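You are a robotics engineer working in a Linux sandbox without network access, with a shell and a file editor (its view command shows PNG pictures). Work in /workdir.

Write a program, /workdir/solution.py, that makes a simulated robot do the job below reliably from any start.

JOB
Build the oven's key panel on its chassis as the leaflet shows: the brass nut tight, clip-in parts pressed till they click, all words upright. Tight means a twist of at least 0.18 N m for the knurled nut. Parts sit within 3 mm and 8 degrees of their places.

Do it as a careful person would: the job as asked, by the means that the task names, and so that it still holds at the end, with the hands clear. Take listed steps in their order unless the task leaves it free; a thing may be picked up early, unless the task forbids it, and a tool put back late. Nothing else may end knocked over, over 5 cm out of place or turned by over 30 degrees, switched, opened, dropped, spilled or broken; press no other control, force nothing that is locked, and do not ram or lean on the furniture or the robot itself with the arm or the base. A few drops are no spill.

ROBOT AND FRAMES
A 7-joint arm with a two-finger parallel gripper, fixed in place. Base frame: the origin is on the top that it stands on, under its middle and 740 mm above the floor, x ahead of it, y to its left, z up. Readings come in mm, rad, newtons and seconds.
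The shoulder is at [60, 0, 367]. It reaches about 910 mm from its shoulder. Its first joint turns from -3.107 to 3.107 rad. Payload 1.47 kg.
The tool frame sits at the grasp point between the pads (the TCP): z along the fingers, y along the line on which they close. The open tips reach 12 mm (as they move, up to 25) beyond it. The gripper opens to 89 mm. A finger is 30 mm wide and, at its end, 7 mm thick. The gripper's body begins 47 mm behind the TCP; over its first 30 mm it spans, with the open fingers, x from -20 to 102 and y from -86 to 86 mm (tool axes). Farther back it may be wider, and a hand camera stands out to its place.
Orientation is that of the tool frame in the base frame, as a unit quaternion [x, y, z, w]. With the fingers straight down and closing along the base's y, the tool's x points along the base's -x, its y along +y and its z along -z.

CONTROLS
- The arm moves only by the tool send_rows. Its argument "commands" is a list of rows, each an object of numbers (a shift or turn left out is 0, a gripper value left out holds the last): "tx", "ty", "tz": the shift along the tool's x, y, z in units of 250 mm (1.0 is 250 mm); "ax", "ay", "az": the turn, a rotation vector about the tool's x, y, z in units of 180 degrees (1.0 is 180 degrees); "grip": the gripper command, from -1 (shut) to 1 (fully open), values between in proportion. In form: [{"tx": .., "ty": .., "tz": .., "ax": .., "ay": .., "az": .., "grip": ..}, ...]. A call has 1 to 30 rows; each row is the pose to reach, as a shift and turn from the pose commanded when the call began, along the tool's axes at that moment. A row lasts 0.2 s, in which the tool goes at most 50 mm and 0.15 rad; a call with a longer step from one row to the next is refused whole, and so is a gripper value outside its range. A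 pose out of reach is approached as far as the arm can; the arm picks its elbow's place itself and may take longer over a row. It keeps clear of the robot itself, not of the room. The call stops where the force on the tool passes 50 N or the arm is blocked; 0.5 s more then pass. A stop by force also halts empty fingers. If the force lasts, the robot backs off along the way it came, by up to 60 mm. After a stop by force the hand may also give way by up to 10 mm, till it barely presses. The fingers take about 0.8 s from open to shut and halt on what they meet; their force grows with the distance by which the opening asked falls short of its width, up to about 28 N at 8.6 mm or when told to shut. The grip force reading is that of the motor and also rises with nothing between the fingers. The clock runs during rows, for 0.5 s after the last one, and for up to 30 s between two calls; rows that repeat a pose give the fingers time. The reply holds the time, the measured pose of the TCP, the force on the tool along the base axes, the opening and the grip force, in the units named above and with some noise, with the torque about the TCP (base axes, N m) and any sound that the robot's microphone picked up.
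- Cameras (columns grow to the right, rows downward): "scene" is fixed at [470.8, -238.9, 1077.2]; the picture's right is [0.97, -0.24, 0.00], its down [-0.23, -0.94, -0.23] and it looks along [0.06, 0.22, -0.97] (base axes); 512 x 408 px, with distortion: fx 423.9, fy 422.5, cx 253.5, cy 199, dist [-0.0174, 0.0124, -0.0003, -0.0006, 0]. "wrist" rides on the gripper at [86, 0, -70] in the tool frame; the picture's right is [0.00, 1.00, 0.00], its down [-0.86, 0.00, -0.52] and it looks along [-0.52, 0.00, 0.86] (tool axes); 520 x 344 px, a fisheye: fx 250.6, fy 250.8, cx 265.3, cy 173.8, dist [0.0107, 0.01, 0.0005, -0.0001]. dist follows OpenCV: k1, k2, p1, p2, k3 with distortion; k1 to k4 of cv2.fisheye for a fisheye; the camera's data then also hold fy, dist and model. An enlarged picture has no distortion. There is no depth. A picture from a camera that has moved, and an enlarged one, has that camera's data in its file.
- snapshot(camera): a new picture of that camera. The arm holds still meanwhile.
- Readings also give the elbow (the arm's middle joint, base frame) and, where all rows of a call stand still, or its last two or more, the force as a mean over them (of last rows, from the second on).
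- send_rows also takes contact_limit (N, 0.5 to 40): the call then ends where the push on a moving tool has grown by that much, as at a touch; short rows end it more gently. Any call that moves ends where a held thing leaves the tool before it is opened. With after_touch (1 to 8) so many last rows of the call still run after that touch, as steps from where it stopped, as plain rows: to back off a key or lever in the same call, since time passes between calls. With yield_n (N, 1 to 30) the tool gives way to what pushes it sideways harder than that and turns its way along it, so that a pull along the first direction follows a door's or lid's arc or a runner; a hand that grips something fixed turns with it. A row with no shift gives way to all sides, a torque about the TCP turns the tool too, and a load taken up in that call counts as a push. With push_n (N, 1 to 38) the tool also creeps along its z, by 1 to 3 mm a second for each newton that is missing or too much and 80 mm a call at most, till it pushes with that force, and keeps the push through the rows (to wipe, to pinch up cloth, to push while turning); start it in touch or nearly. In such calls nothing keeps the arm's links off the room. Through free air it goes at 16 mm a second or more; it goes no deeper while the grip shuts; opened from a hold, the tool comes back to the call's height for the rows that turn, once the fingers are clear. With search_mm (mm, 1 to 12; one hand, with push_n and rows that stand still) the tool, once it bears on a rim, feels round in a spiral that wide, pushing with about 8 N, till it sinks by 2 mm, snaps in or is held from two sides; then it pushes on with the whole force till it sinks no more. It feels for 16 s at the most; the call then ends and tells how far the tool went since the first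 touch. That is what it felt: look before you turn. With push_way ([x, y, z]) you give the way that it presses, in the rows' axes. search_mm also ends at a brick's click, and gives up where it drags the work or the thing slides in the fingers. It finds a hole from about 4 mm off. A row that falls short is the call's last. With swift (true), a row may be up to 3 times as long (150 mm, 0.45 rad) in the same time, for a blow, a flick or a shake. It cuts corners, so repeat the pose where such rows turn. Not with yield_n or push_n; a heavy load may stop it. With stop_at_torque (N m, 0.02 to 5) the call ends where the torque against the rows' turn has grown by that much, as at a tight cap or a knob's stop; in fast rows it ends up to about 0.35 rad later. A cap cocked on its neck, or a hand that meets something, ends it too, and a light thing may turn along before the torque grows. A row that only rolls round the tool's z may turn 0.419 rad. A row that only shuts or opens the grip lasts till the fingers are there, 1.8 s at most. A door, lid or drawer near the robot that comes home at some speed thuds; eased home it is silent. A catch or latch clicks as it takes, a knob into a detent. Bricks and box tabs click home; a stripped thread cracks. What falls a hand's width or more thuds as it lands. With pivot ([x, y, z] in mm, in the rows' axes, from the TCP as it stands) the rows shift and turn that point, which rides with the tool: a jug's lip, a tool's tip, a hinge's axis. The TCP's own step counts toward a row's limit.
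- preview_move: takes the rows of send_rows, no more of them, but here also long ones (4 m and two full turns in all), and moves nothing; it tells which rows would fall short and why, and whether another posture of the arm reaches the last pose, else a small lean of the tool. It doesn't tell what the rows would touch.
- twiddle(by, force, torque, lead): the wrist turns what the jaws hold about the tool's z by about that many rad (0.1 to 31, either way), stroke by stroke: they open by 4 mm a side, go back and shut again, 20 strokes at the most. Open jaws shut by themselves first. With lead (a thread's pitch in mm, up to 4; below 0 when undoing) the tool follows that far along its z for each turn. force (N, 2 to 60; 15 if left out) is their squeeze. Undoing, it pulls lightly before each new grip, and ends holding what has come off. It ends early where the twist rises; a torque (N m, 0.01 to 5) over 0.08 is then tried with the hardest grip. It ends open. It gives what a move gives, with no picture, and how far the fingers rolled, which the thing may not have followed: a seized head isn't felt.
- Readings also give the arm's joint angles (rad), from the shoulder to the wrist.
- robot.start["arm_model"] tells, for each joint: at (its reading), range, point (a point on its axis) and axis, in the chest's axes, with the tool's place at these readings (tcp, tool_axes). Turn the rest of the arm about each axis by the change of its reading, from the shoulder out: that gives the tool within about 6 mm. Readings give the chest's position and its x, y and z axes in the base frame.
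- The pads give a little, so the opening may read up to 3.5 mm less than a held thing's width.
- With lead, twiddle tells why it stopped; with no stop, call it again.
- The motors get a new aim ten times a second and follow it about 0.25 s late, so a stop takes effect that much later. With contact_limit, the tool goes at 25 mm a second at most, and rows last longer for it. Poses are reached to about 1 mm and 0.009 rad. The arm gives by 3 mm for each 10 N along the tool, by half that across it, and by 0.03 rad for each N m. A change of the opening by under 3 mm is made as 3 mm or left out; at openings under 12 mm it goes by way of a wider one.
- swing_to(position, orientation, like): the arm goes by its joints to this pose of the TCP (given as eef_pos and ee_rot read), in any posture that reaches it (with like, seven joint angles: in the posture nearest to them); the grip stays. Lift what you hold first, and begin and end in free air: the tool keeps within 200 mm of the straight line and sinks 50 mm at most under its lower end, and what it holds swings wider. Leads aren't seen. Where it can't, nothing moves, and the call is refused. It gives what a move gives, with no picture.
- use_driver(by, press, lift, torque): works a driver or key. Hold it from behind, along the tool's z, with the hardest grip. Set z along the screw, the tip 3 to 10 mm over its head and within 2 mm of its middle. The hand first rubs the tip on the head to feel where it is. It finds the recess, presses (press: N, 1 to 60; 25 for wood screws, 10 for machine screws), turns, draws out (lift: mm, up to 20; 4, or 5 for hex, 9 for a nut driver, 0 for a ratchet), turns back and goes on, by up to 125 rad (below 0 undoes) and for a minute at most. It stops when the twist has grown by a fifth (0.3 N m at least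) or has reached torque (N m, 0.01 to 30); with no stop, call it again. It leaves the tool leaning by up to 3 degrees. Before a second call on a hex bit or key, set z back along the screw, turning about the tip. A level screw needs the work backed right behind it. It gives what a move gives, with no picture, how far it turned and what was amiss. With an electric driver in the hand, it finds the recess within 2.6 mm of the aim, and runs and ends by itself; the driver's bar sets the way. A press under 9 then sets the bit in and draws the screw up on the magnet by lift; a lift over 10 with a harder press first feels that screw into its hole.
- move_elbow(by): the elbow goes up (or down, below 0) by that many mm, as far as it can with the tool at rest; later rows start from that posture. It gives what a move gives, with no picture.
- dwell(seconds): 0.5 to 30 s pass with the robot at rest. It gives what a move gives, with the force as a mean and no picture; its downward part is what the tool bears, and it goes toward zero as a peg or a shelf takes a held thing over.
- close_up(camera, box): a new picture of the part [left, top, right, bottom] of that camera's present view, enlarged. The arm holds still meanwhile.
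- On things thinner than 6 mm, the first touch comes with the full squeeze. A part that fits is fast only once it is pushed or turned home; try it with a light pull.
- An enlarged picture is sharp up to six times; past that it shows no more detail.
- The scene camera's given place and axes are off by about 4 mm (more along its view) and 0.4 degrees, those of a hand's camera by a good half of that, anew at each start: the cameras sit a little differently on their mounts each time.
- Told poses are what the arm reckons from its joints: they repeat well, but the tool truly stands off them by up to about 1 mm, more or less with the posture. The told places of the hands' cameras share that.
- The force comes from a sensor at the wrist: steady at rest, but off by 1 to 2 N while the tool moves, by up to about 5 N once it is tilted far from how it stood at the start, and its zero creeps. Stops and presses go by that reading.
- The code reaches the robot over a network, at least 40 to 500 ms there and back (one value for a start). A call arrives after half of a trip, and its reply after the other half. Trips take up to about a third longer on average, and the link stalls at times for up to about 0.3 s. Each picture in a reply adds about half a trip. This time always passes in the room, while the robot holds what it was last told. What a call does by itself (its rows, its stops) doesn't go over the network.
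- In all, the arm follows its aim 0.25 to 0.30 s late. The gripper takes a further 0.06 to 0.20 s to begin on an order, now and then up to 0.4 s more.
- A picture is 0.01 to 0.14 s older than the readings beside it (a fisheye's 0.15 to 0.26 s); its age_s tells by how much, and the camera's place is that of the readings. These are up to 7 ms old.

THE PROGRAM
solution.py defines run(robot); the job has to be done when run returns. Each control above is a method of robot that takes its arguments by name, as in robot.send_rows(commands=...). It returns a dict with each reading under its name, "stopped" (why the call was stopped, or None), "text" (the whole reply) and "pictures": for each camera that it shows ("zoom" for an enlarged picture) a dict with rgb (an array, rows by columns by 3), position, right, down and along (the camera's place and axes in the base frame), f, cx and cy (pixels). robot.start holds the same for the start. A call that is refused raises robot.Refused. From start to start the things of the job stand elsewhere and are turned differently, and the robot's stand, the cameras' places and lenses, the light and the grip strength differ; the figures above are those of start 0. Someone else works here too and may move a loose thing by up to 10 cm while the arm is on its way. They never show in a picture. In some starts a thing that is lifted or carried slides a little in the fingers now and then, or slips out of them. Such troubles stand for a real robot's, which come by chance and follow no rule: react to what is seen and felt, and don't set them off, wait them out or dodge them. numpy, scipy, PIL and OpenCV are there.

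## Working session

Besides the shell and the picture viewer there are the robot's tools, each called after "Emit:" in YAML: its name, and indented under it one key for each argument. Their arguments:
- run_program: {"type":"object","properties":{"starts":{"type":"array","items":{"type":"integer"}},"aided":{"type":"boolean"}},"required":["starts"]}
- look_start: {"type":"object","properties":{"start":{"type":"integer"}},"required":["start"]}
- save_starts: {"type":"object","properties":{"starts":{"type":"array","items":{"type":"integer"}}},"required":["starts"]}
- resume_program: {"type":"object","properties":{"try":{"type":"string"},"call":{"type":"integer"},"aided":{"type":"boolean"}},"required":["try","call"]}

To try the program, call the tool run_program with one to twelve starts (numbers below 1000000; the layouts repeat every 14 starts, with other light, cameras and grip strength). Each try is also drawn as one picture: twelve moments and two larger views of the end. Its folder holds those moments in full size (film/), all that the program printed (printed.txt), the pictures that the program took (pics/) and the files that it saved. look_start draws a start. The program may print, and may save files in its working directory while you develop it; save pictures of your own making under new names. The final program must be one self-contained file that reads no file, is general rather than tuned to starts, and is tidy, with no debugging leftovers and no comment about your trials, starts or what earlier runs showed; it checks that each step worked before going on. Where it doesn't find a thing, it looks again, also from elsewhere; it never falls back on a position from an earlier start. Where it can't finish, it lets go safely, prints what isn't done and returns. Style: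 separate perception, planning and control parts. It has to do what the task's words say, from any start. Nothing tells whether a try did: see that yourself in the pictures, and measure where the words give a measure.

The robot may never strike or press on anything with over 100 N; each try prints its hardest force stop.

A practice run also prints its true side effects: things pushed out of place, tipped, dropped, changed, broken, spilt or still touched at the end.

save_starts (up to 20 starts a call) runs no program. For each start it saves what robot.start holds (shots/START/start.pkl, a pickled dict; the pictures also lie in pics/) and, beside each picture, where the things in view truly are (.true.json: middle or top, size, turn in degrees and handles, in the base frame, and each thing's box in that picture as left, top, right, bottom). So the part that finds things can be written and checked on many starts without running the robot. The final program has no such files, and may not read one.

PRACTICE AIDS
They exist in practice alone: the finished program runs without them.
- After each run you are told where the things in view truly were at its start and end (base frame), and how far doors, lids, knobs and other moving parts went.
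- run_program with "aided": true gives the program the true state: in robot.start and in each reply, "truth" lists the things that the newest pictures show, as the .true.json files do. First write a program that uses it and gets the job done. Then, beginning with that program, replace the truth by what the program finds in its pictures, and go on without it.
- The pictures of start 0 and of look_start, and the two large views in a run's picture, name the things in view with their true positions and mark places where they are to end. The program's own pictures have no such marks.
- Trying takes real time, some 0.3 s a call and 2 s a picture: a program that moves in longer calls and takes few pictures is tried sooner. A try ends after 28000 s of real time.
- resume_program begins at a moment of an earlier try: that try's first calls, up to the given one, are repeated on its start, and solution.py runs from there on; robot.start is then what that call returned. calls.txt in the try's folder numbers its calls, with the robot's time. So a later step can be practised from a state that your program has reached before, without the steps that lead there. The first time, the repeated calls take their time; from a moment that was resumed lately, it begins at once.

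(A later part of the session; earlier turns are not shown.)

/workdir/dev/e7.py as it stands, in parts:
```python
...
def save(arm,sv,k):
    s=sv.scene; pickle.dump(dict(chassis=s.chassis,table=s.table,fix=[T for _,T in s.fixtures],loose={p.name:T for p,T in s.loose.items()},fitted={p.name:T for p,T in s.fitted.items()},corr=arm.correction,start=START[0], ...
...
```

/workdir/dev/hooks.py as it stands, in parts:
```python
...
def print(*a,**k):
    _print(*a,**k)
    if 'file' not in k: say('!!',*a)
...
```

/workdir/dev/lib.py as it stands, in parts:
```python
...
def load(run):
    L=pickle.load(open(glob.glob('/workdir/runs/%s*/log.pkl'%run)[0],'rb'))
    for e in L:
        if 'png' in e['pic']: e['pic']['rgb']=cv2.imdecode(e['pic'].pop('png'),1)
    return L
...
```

View /workdir/runs/026_start94/pics/000_scene.png

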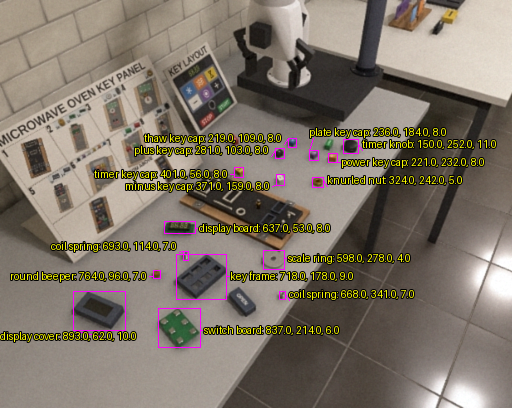

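```bash
cd /workdir && cat src/32_fit.py src/34_find.py src/36_track.py
```

```text
@dataclass
class Fit:
    pose: np.ndarray
    score: float     # share of the edges in sight that the picture bears out
    seen: float      # share of the edges facing the camera that are in sight


def edges_in_sight(shape, T, view, covers=(), margin=1.0):
    """The edges of a shape at pose T that the view shows, and their share; covers are (shape, pose) pairs."""
    edges = shape.seen_from(apply(inverse(T), view.pose[:3, 3]))
    points = apply(T, edges.points)
    keep = view.shows(view.project(points))
    for cover, place in [*covers, *view.hand]:
        back = inverse(place)
        keep &= ~cover.hides(apply(back, points), apply(back, view.pose[:3, 3]), margin)
    return edges.pick(keep), edges.weight[keep].sum() / max(edges.weight.sum(), 1e-9)


def solve_edges(sights, place, slack, rounds, seeds=()):
    """Gauss-Newton on values that place(values, index) turns into a shape's pose in each camera.

    sights(values) gives (view, edges) pairs, slack is the prior's deviation for each value, and
    rounds lists (reach, spread) in pixels. Seeds are the poses at which the first round seeks the edges.
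    Returns the values and the share of edges that agree.
    """
    slack = np.array(slack, float)
    values, score = np.zeros(len(slack)), 0.0
    for reach, spread in rounds:
        found = [(index, Matches(view, edges, seeds[index] if seeds else place(values, index), reach))
                 for index, (view, edges) in enumerate(sights(values)) if len(edges.points) > 5]
        if not found:
            return values, 0.0
        misses = lambda v: np.concatenate([matches.misses(place(v, index)) for index, matches in found])
        start = misses(values)
        slopes = np.stack([(misses(values + step) - start) * 1e3 for step in np.diag(slack) * 1e-3], 1)
        offset = np.concatenate([matches.offset for _, matches in found])
        strength = np.concatenate([matches.strength for _, matches in found])
        weight = np.concatenate([matches.edges.weight for _, matches in found])
        clear = strength ** 2 / (strength ** 2 + 0.15 ** 2)
        change, rows = np.zeros(len(slack)), np.arange(len(start))
        for _ in range(6):
            close = 1 / (1 + ((offset - (start + slopes @ change)[:, None]) / spread) ** 2) ** 2
            best = np.argmax(np.sqrt(strength) * clear * close, axis=1)
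            trust = weight * (clear * close)[rows, best]
            normal = slopes.T @ (slopes * trust[:, None]) + np.eye(len(slack))
            change = np.linalg.solve(normal, slopes.T @ (trust * (offset[rows, best] - start)) - values / slack)
        values, score, seeds = values + change * slack, trust.sum() / weight.sum(), ()
    return values, score


def refine(shape, views, guess, slack, covers=(), rounds=((8, 4), (5, 2), (3, 1.5))):
    """Fit a shape's pose; slack is how far it may shift along and turn about its own axes.

    Of several views each may be off a little, as the arm's told poses are.
    """
    at = lambda values: guess @ pose(values[:3], values[3:6])
    cameras, several = [inverse(view.pose) for view in views], len(views) > 1
    off = lambda values, index: (*values[6 + 2 * index:8 + 2 * index], 0) if several else 0
    values, score = solve_edges(lambda v: [(view, edges_in_sight(shape, at(v), view, covers)[0]) for view in views],
                                lambda v, index: shifted(cameras[index] @ at(v), off(v, index)),
                                [*slack] + [0.25, 0.25] * len(views) * several, rounds)
    return Fit(at(values), score, max(edges_in_sight(shape, at(values), view, covers)[1] for view in views))


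def agreements(shape, view, guess, shifts, blur, covers=()):
    """How well a shape's edges lie along the picture's, for each shift of a guessed pose; blur is in pixels."""
    camera = inverse(view.pose)
    edges, _ = edges_in_sight(shape, guess, view, covers)
    if len(edges.points) < 6:
        return np.zeros(len(shifts))
    edges = edges.pick(np.unique(np.linspace(0, len(edges.points) - 1, 90).astype(int)))
    x, y = view.edge_pixels(edges, camera @ guess)[2].T
    points, moves = np.float32(apply(camera @ guess, edges.points)), np.float32(shifts @ camera[:3, :3].T)
    pixels = view.pixels(points + moves[:, None])
    grain = view.sample(pixels, view.grain(blur))
    along = np.maximum(grain[..., 0] * (x * x - y * y) + grain[..., 1] * 2 * x * y, 0)
    return along @ edges.weight / edges.weight.sum()


def search(shape, view, guesses, shifts, blur, covers=(), count=1):
    """The best few of the guessed poses, each tried at all the shifts (base frame)."""
    scores = np.array([agreements(shape, view, guess, shifts, blur, covers) for guess in guesses])
    best = []
    while len(best) < count and (not best or scores.max() > 0):
        i, j = np.unravel_index(np.argmax(scores), scores.shape)
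        best.append(shifted(guesses[i], shifts[j]))
        scores[:, np.linalg.norm(shifts - shifts[j], axis=1) < 4] = 0
    return best


def grid(reach, step, axes=((1, 0, 0), (0, 1, 0))):
    """Shifts that fill a disc in the plane of two axes."""
    line = np.arange(-np.floor(reach / step), np.floor(reach / step) + 1) * step
    flat = np.array(list(itertools.product(line, line)))
    return flat[np.linalg.norm(flat, axis=1) <= reach] @ np.array(axes, float)


def fit_mount(shape, views, guess):
    """Where the hand camera truly sits and where the chassis is, from views taken at several headings."""
    slack = [3, 3, 3, 0.006, 0.006, 0.006, 10, 10, 0.02, 0.002, 0.002, 0.05] + [0.2, 0.2, 0.2] * len(views)
    mount = lambda v: pose(v[:3], v[3:6])
    at = lambda v: guess @ pose(v[6:9], v[9:12])
    camera = lambda v, index: shifted(views[index].told @ mount(v), v[12 + 3 * index:15 + 3 * index])

    def sights(values):
        for index, view in enumerate(views):
            view.pose = camera(values, index)
            yield view, edges_in_sight(shape, at(values), view)[0]

    def seed(view):
        fits = [refine(shape, [view], start, (2, 2, 3, 0.004, 0.004, 0.01), rounds=((10, 6), (8, 4), (5, 2), (3, 1.5)))
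                for start in search(shape, view, [guess], grid(16, 0.7), 2.0, count=3)]
        return inverse(view.pose) @ max(fits, key=lambda fit: fit.score).pose

    values, score = solve_edges(sights, lambda v, index: inverse(camera(v, index)) @ at(v), slack,
                                ((3, 40), (8, 4), (5, 2), (3, 1.5)), [seed(view) for view in views])
    return mount(values), Fit(at(values), score, 1.0)


ON_TABLE = (4, 4, 0.5, 0.002, 0.002, 0.08)


def levelled(chassis):
    return flat_pose(*chassis[:2, 3], PLATE_HEIGHT, yaw_of(chassis))


def find_chassis(shape, view):
    """The chassis in a wide view, found by its dark plate between two strips of wood."""
    xs, ys = np.arange(250, 800, 3.0), np.arange(-520, 480, 3.0)
    flat, shown = view.flat(flat_pose(0, 0, 13), xs, ys)
    warmth = (flat[..., 0] - flat[..., 2]) / (flat.sum(2) + 60) * shown
    x, y = np.meshgrid(*[np.arange(-53, 54) * 3.0] * 2)
    best = []
    for yaw in np.radians(np.arange(-90, 90, 5)):
        across, along = np.abs(x * np.cos(yaw) + y * np.sin(yaw)), np.abs(y * np.cos(yaw) - x * np.sin(yaw))
        strips = (across > 50) & (across < 69) & (along < 138)
        others = (across < 85) & (along < 152) & ~strips
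        match = cv2.filter2D(warmth, -1, strips / strips.sum() - others / others.sum())
        row, column = np.unravel_index(np.argmax(match), match.shape)
        best.append((match[row, column], xs[column], ys[row], yaw))
    _, x, y, yaw = max(best)
    fits = []
    for flip in (0, np.pi):
        guesses = [flat_pose(x, y, PLATE_HEIGHT, yaw + flip + turn) for turn in np.radians(np.arange(-6, 7, 1.5))]
        for guess in search(shape, view, guesses, grid(80, 2.0), 1.0, count=4):
            fits.append(refine(shape, [view], guess, ON_TABLE, rounds=((3, 2), (2, 1))))
    best = max(fits, key=lambda fit: fit.score * fit.seen)
    return Fit(levelled(best.pose), best.score, best.seen)


def find_sheet(sheet, view, chassis, covers):
    """The leaflet or the key card, which lean back on the table behind the chassis."""
    shape, middle, reach, angle = sheet
    x, y, _ = apply(chassis, (*middle, 0))
    turns = yaw_of(chassis) + np.radians(np.arange(-angle, angle + 1, 3))
    guesses = [flat_pose(x, y, 0, turn) @ SHEET_LEAN for turn in turns]
    rough = search(shape, view, guesses, grid(reach, 6), 2.5, covers, 6)
    fits = []
    for guess in rough:
        guesses = [flat_pose(*guess[:3, 3], yaw_of(guess) + turn) @ SHEET_LEAN for turn in np.radians(np.arange(-3, 4))]
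        guess = search(shape, view, guesses, grid(10, 2), 1.0, covers)[0]
        fits.append(refine(shape, [view], guess, (3, 2, 2, 0.02, 0.02, 0.01), covers, ((3, 2), (2, 1.5))))
    return max(fits, key=lambda fit: fit.score * min(2 * fit.seen, 1))


def silhouette(view, shape, place, grow=0.0):
    """The pixels that a shape's solids cover."""
    mask = np.zeros(view.rgb.shape[:2], np.uint8)
    camera = inverse(view.pose) @ place
    for low, high in shape.boxes:
        points = apply(camera, list(itertools.product(*np.linspace(low - grow, high + grow, 7).T)))
        points = points[points[:, 2] > 0.2 * np.linalg.norm(points, axis=1)]
        if len(points) > 2:
            cv2.fillConvexPoly(mask, cv2.convexHull(view.pixels(points).astype(np.int32)), 1)
    return mask


def table_colour(view, chassis):
    """The table's colour beside the chassis."""
    flat, shown = view.flat(chassis @ pose((0, 0, -PLATE_HEIGHT)), np.arange(85, 300, 3.0), np.arange(-130, 130, 3.0))
    return np.median(flat[shown], axis=0)


def table_edge(view, chassis):
    """Where the table ends in front of the chassis, as a y of the chassis' frame."""
    ys = np.arange(-420.0, -145.0)
    flat, shown = view.flat(chassis @ pose((0, 0, -PLATE_HEIGHT)), np.arange(-100, 200, 4.0), ys, view.shade)
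    steps = np.linalg.norm(ndimage.gaussian_filter1d(flat, 2.0, axis=0, order=1), axis=2) * shown
    return ys[np.argmax(np.median(steps, axis=1))]


def colour_misses(part, colours, table, steps):
    """How far colours are from a part's own, given that light and glare vary."""
    seen, best = colours / table, np.inf
    glare = np.linspace(0, 2, steps).reshape((-1,) + (1,) * seen.ndim)
    for gain in np.geomspace(0.35, 2.6, steps):
        miss = np.minimum(np.hypot(gain * np.array(part.colour), glare), 250 / table) - seen
        miss = 2.5 * np.linalg.norm(miss, axis=-1) / (seen.mean(-1) + 0.5) + 0.18 * glare[..., 0]
        best = np.minimum(best, miss.min(0) + 0.25 * np.log(gain) ** 2)
    return best


def surface_miss(part, view, place, table):
    """How unlike the part the picture is where it is posed: in colour, and for a spring in the glint of its coils."""
    pixels = view.project(apply(place, part.body.outline(-1.9, part.body.deck - 0.5, 1.5)))
    pixels = pixels[view.shows(pixels)]
    if len(pixels) < 6:
        return 0.5
    miss = 0.6 * max(float(colour_misses(part, np.median(view.sample(pixels), axis=0), table, 32)) - 0.12, 0)
    if part.body.coiled:
        scale, grey = view.pixels_per_mm(place[:3, 3]), view.shade.mean(2)
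        detail = cv2.GaussianBlur(grey, (0, 0), max(0.25 * scale, 0.7)) - cv2.GaussianBlur(grey, (0, 0), 0.8 * scale)
        inside = np.concatenate([part.body.outline(grow, z) for grow in (-3.5, -2, -0.7) for z in (4.5, 9, 13)])
        glint = np.percentile(np.abs(view.sample(view.project(apply(place, inside)), detail)), 30)
        miss += 0.3 * (0.7 - min(glint / 0.12, 1))
    return miss


def mark_match(mark, view, place, height):
    """How well a mark at some height on a part matches the picture as it is posed, and turned by half a turn."""
    rows, columns = mark.shape
    xs, ys = ((np.arange(count + 8) - (count + 7) / 2) / MARK_SCALE for count in (columns, rows))
    flat = view.flat(place @ pose(height * UP), xs, ys)[0].mean(2)
    flat -= cv2.GaussianBlur(flat, (0, 0), 3 * MARK_SCALE)
    mark = cv2.GaussianBlur(mark, (0, 0), 0.3 * MARK_SCALE)
    mark -= cv2.GaussianBlur(mark, (0, 0), 3 * MARK_SCALE)
    contrast = flat[6:-6, 6:-6].std()
    clear = contrast / np.hypot(contrast, 2.0)
    return [clear * cv2.matchTemplate(np.ascontiguousarray(image), mark, cv2.TM_CCOEFF_NORMED).max()
            for image in (flat, flat[::-1, ::-1])]


@dataclass
class Sighting:
    part: Part
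    pose: np.ndarray
    quality: float    # about 0.7 for a good sight of the right part, under 0.35 for a wrong one
    legible: bool     # its print, if it has one, was read

    @property
    def sure(self):
        return self.legible and self.quality > 0.45


def judge(part, view, fit, table):
    """Whether a fitted shape is this part, with its pose turned the way its print reads."""
    quality = fit.score * min(1.0, fit.seen / 0.8) - surface_miss(part, view, fit.pose, table)
    if part.mark is None:
        return Sighting(part, fit.pose, quality, True)
    upright, turned = mark_match(part.mark, view, fit.pose, part.body.size[2])
    legible = max(upright, turned) > 0.58 and (abs(upright - turned) > 0.15 or not part.worded)
    place = fit.pose @ flat_pose(0, 0, 0, np.pi) if legible and part.worded and turned > upright else fit.pose
    return Sighting(part, place, quality + 0.3 * (min(max(upright, turned), 0.7) - 0.6), legible)


def disc(radius):
    return cv2.getStructuringElement(cv2.MORPH_ELLIPSE, (2 * radius + 1,) * 2)


def things_on_table(view, xs, ys, table, covers):
    """A map of what differs from the table, less the known things."""
    plane = flat_pose(0, 0, 8)
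    known = sum(silhouette(view, shape, place, 1.0) for shape, place in covers + view.hand).astype(np.float32)
    flat, shown = view.flat(plane, xs, ys, cv2.GaussianBlur(view.rgb, (0, 0), 1.0))
    known = (view.flat(plane, xs, ys, known)[0] > 0) | ~shown
    sharp = np.linalg.norm(view.flat(plane, xs, ys, view.grain(0.5))[0], axis=2)
    light = (flat / table).mean(2)
    tint = np.linalg.norm(flat / table - light[..., None], axis=2) / (light + 0.1)
    bare = (tint < 0.12) & (light > 0.55) & (sharp < 0.25)
    things = cv2.morphologyEx((~bare & ~known).astype(np.uint8), cv2.MORPH_CLOSE, disc(2))
    holes, _ = ndimage.label(things == 0)
    things[np.bincount(holes.ravel())[holes] < 2000] = 1
    return cv2.morphologyEx(things * ~known, cv2.MORPH_OPEN, disc(2))


def find_parts(view, parts, scene, covers, region):
    """All that the view shows of these parts, standing on the table within a region (x0, y0, x1, y1)."""
    xs, ys, table = np.arange(region[0], region[2], 1.0), np.arange(region[1], region[3], 1.0), scene.table
    things = things_on_table(view, xs, ys, table, covers)
    on_table = scene.from_edge(np.dstack([*np.meshgrid(xs, ys), np.zeros(things.shape)])) > 6
    sightings = []
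    for body in sorted({part.body for part in parts}, key=lambda body: -body.size[0] * body.size[1]):
        room = (cv2.distanceTransform(things, cv2.DIST_L2, 5) > 0.3 * body.size[1]) & on_table
        labels, count = ndimage.label(room)
        step = 1 if body.size[0] < 15 else 2
        turns = [0.0] if body.round else np.arange(0, np.pi, min(5.0 / body.size[0], 0.2))
        for label in range(1, count + 1):
            rows, columns = np.nonzero(labels[::step, ::step] == label)
            if not 0 < len(rows) < 8000:
                continue
            spots = np.c_[xs[::step][columns], ys[::step][rows], 0 * rows]
            middle = spots.mean(0)
            guesses = [flat_pose(*middle, turn) for turn in turns]
            wanted = 2 + len(rows) * step ** 2 // 500
            for guess in search(body.shape, view, guesses, spots - middle, step, covers, wanted):
                fit = refine(body.shape, [view], guess, ON_TABLE, covers, ((4, 2), (3, 1.5), (2, 1)))
                seen = [judge(part, view, fit, table) for part in parts if part.body is body]
                sightings += [sighting for sighting in seen if sighting.quality > 0.25]
                if max(sighting.quality for sighting in seen) > (0.52 if body.size[0] > 30 else 0.65):
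                    outline = apply(fit.pose, body.outline(-1.0))[:, :2] - region[:2]
                    cv2.fillConvexPoly(things, cv2.convexHull(outline.astype(np.int32)), 0)
    return sightings


def overlap(body, place, other, its_place):
    """Whether two standing bodies claim the same piece of table."""
    def reaches_into(a, A, b, B):
        local = apply(inverse(B) @ A, np.r_[a.outline(-3.0), [(0, 0, 0)]])[:, :2]
        half = np.array(b.size[:2]) / 2
        return (np.linalg.norm(local, axis=1) < half[0] if b.round else (np.abs(local) < half).all(1)).any()
    return reaches_into(body, place, other, its_place) or reaches_into(other, its_place, body, place)


def assign(sightings):
    """One sighting for each part, the surest first; a small thing inside a large one is part of that."""
    rank = lambda sighting: sighting.quality + 0.1 * np.log(sighting.part.body.size[0] / 20) + 0.1 * sighting.legible
    chosen = {}
    for new in sorted(sightings, key=rank, reverse=True):
        clashes = (overlap(new.part.body, new.pose, old.part.body, old.pose) for old in chosen.values())
        if new.part not in chosen and not any(clashes):
            chosen[new.part] = new
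    return chosen


def sight_standing(kin, view, guess, table, covers, reach=10.0):
    """A closer sight of what stands upright near the guessed pose, which is one of a few parts of the same build."""
    body, scale = kin[0].body, view.pixels_per_mm(guess[:3, 3])
    step = max(reach / 9, 1.5 / scale)
    turned = [guess @ flat_pose(0, 0, 0, turn) for turn in np.radians((0,) if body.round else np.arange(-9, 10, 3))]
    starts = [guess] + search(body.shape, view, turned, grid(reach, step), round(0.7 * step * scale), covers, 3)
    sightings = []
    for start, spread in itertools.product(starts, (3, 6)):
        fit = refine(body.shape, [view], start, (2, 2, 0.2, 0.002, 0.002, 0.05), covers,
                     ((max(4, 1.2 * step * scale), spread), (spread + 1, 2), (3, 1.5)))
        fit.pose = flat_pose(*fit.pose[:2, 3], guess[2, 3], yaw_of(fit.pose))
        sightings += [judge(part, view, fit, table) for part in kin]
    return max(sightings, key=lambda sighting: sighting.quality)


def has_slid(body, place, before, after):
    """Whether a held body has moved in the fingers between two views of the hand camera; place is its first pose."""
    hand = before.hand[0]
    eye, middle, across = before.pose[:3, 3], apply(place, (0, 0, body.size[2] / 2)), hand[1][:3, 1]
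    plane, along = pose(middle), unit(middle - eye)
    plane[:3, :3] = np.c_[across, np.cross(along, across), along]
    xs, ys = (np.arange(-half, half, 0.2) for half in (body.size[1] / 2 + 1, (body.size[0] + body.size[2]) / 2 + 8))
    beyond = 2 * apply(plane, [(x, y, 0) for y in ys for x in xs]) - eye
    covered = lambda shape, T, margin: shape.hides(apply(inverse(T), beyond), apply(inverse(T), eye), margin)
    rows, columns = np.nonzero((covered(body.solid, place, 0.5) & ~covered(*hand, 0.8)).reshape(len(ys), len(xs)))
    steps = []
    for view in (before, after):
        flat = view.flat(view.pose @ inverse(before.pose) @ plane, xs, ys, view.shade)[0]
        slope = np.linalg.norm(ndimage.gaussian_filter(flat, (1.2, 2.5, 0), order=(1, 0, 0)), axis=2)
        steps.append(slope / (slope + 0.08))
    shifts = np.arange(-40, 41)
    likeness = np.array([np.corrcoef(steps[0][rows, columns],
                                     steps[1][np.clip(rows + by, 0, len(ys) - 1), columns])[0, 1] for by in shifts])
    return likeness[np.abs(shifts) <= 2].max() < max(likeness.max() - 0.08, 0.12)
```

```bash
cd /workdir && ls runs | head -60
```

```text
002_start1
003_start0
004_start0
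005_start4
006_start4
007_start9
008_start13
009_start4
010_start3
011_start14
011_start15
011_start16
011_start18
011_start19
011_start20
011_start21
011_start22
011_start23
011_start25
011_start26
011_start27
012_start14
013_start14
014_start15
014_start16
014_start18
014_start20
014_start26
014_start27
015_start18
016_start18
017_start28
017_start29
017_start31
017_start33
017_start35
017_start36
018_start42
018_start43
018_start44
018_start45
018_start46
018_start47
018_start48
018_start49
018_start50
018_start51
018_start53
018_start54
019_start43
019_start47
019_start49
019_start50
020_start42
020_start44
020_start45
020_start48
020_start51
020_start53
021_start42
```

Emit:
save_starts:
  starts: [10,24,38,52,66,80,94,108]

```text
start 10: the simulator could not run this start; take another
shots/24: start.pkl, pics/000_scene.true.json, pics/000_wrist.true.json
shots/38: start.pkl, pics/000_scene.true.json, pics/000_wrist.true.json
shots/52: start.pkl, pics/000_scene.true.json, pics/000_wrist.true.json
shots/66: start.pkl, pics/000_scene.true.json, pics/000_wrist.true.json
shots/80: start.pkl, pics/000_scene.true.json, pics/000_wrist.true.json
shots/94: start.pkl, pics/000_scene.true.json, pics/000_wrist.true.json
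shots/108: start.pkl, pics/000_scene.true.json, pics/000_wrist.true.json
```

View /workdir/runs/026_start94/pics/000_wrist.png

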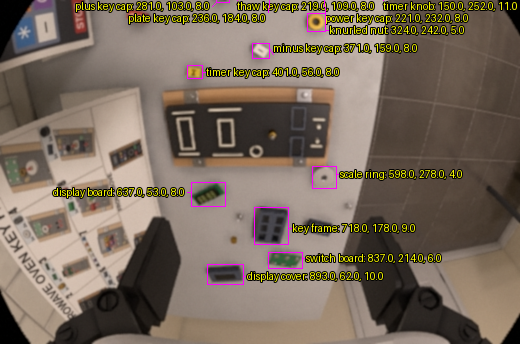

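```bash
cd /workdir && cat src/39_scene.py src/50_kinematics.py
```

```text
@dataclass
class Scene:
    """What is known of the bench."""
    chassis: np.ndarray
    table: np.ndarray                              # its colour
    edge: float                                    # its front edge, as a y of the chassis' frame
    fixtures: list                                 # (shape, pose) of what is never moved
    loose: dict = field(default_factory=dict)      # poses of the parts on the table
    fitted: list = field(default_factory=list)     # the parts on the chassis

    def things(self, but=None, fixtures=True):
        parts = {**self.loose, **{part: self.seat(part) for part in self.fitted}}
        return ([(CHASSIS, self.chassis)] + self.fixtures * fixtures
                + [(part.body.solid, place) for part, place in parts.items() if part is not but])

    def neighbours(self, part, within):
        """The loose parts that stand near a loose part, the nearest first."""
        points = apply(self.loose[part], part.body.skin())
        gaps = {other: other.body.solid.gap(apply(inverse(place), points)).min()
                for other, place in self.loose.items() if other is not part}
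        return sorted((other for other in gaps if gaps[other] < within), key=gaps.get)

    def from_edge(self, points):
        """How far points lie inside the table's front edge."""
        return apply(inverse(self.chassis), points)[..., 1] - self.edge

    def assembly(self):
        """The chassis and the parts on it as one shape."""
        shape = Shape().add(CHASSIS, (0, 0, 0))
        for part in self.fitted:
            shape.add(part.body.shape, part.seat)
        return shape

    def seat(self, part):
        return self.chassis @ flat_pose(*part.seat, part.turn)

    def over_seat(self, part, place):
        """How far a part at a pose is above its home, if it is over its place and the right way round; else None."""
        body, offset = part.body, inverse(self.seat(part)) @ part.body.tidied(place)
        turn = 0.0 if body.round else wrap(yaw_of(offset), np.pi * (1 + part.worded))
        x, y, z = apply(offset, body.centre) - body.centre
        return z if offset[2, 2] > 0.98 and abs(turn) < 0.12 and np.hypot(x, y) < 2.8 and z > -2.5 else None

    def in_guides(self, part):
        """Whether a loose part is on its place and needs a push at the most."""
        height = self.over_seat(part, self.loose[part])
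        return height is not None and height < (part.body.guided + 0.5 if part.joint == "clip" else 2.0)

    def mark_fitted(self, part):
        del self.loose[part]
        self.fitted.append(part)


# =============================================================================
# Planning: what the arm reaches, what the hand would meet, and how to take a part
# =============================================================================

class Kinematics:
    """The arm's joints, from the model that the robot gives at the start."""

    # Joint angles to start from, and the joint that keeps its angle. The first posture has the elbow up. Two turn
    # the wrist outward, which lets the hand come close to the robot's stand, and two swing the elbow aside.
    POSTURES = [((0, 0.4, 0, 2.0, 0, 0.8, 0), 2),
                ((0, 0.4, 0, 2.9, 2.5, 0.1, 0), 4), ((0, 0.4, 0, 2.9, -2.5, 0.1, 0), 4),
                ((0, 0.4, 0.7, 2.0, 0, 0.8, 0), 2), ((0, 0.4, -0.7, 2.0, 0, 0.8, 0), 2)]

    def __init__(self, start):
        model = start["arm_model"]
        chest = pose(start["chest position"])
        chest[:3, :3] = np.transpose(start["chest axes"])
        self.zero, self.limits = np.array(model["at"]), np.array(model["range"])
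        self.points, self.axes = apply(chest, model["point"]), unit(model["axis"]) @ chest[:3, :3].T
        self.tool = pose(apply(chest, model["tcp"]))
        self.tool[:3, :3] = chest[:3, :3] @ Rotation.from_matrix(np.transpose(model["tool_axes"])).as_matrix()

    def forward(self, joints):
        """Tool poses, joint points and joint axes for rows of joint angles."""
        T = np.tile(np.eye(4), (len(joints), 1, 1))
        points, axes = [], []
        for point, axis, angle in zip(self.points, self.axes, (joints - self.zero).T):
            points.append(T[:, :3, :3] @ point + T[:, :3, 3])
            axes.append(T[:, :3, :3] @ axis)
            step = np.tile(np.eye(4), (len(joints), 1, 1))
            step[:, :3, :3] = Rotation.from_rotvec(angle[:, None] * axis).as_matrix()
            step[:, :3, 3] = point - step[:, :3, :3] @ point
            T = T @ step
        return T @ self.tool, np.stack(points, 1), np.stack(axes, 1)

    def solve(self, goals, posture=0):
        """Joint angles for tool poses in one of the postures, and whether each is reached with something to spare."""
        goals = np.reshape(goals, (-1, 4, 4))
        wrist = goals[:, :3, 3] - 200 * goals[:, :3, 2] - self.points[0]
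        seed, kept = self.POSTURES[posture]
        joints = np.tile(np.array(seed, float), (len(goals), 1))
        azimuth = np.arctan2(wrist[:, 1], wrist[:, 0])
        joints[:, 0] = azimuth - 0.7 * joints[:, 2]
        joints[:, 6] = wrap(azimuth - joints[:, 4] - np.arctan2(goals[:, 1, 1], goals[:, 0, 1]) + np.pi / 2)
        joints, within = self.follow(goals, joints, kept)
        return joints, within & (np.abs(joints[:, 1] - seed[1]) < (0.6 if kept == 4 else 1.6))

    def follow(self, goals, joints, kept=None):
        """Like solve, but from given joint angles."""
        joints, free = joints.copy(), np.arange(7) != kept
        for _ in range(30):
            tools, points, axes = self.forward(joints)
            turn = Rotation.from_matrix(goals[:, :3, :3] @ tools[:, :3, :3].transpose(0, 2, 1)).as_rotvec()
            miss = np.c_[goals[:, :3, 3] - tools[:, :3, 3], 300 * turn]
            if np.abs(miss).max() < 0.05:
                break
            slopes = np.concatenate([np.cross(axes, tools[:, None, :3, 3] - points), 300 * axes], 2)[:, free]
            damped = slopes @ slopes.transpose(0, 2, 1) + 100 * np.eye(free.sum())
            step = np.linalg.solve(damped, slopes @ miss[..., None])[..., 0]
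            joints[:, free] += step / np.maximum(np.abs(step).max(1, keepdims=True) / 0.5, 1)
        joints[:, 6] = wrap(joints[:, 6])
        shoulder, elbow, wrist = points[:, 1], points[:, 3], points[:, 5]
        length = lambda v: np.linalg.norm(v, axis=1)
        spare = length(elbow - shoulder) + length(wrist - elbow) - length(wrist - shoulder)
        within = ((joints > self.limits[:, 0] + 0.08) & (joints < self.limits[:, 1] - 0.08)).all(1)
        return joints, within & (length(miss) < 1.0) & (spare > 8)

    def trace(self, path, joints):
        """Joint angles along a path of tool poses, the elbow up where it can be; None where the arm can't follow."""
        rows = [joints]
        for goal in path:
            for seed, kept in ((rows[-1] * (1, 1, 0.8, 1, 1, 1, 1), 2), (rows[-1], None)):
                (angles,), (within,) = self.follow(goal[None], seed[None], kept)
                if within and np.abs(angles - rows[-1]).max() < 0.6:
                    rows.append(angles)
                    break
            else:
                return None
        return np.array(rows[1:])
```

```bash
cd /workdir && python3 - <<'E'
import json,pickle,numpy as np
for s in (24,38):
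    seen={}
    for c in ('scene','wrist'):
        d=json.load(open(f'shots/{s}/pics/000_{c}.true.json'))
        d=d if isinstance(d,list) else d.get('things',d)
        for t in d: seen[(t['name'],tuple(t.get('middle',t.get('top'))))]=t
    print(s)
    for k,t in seen.items(): print('  ',k,t.get('turn'),t.get('size'))
    st=pickle.load(open(f'shots/{s}/start.pkl','rb')); print(st['eef_pos'],st['joint angles'],st['pictures']['scene']['position'])
E
python3 - <<'E'
from PIL import Image
ims=[Image.open(f'/workdir/shots/{s}/pics/000_{c}.png').convert('RGB') for s in (24,38) for c in ('scene','wrist')]
W=Image.new('RGB',(2080,1632))
for i,im in enumerate(ims): W.paste(im.resize((im.width*2,im.height*2),Image.LANCZOS),((i%2)*1040,(i//2)*816))
W.save('/workdir/v/a.png')
E
```

```text
Traceback (most recent call last):
  File "<stdin>", line 7, in <module>
TypeError: 'NoneType' object is not iterable
```

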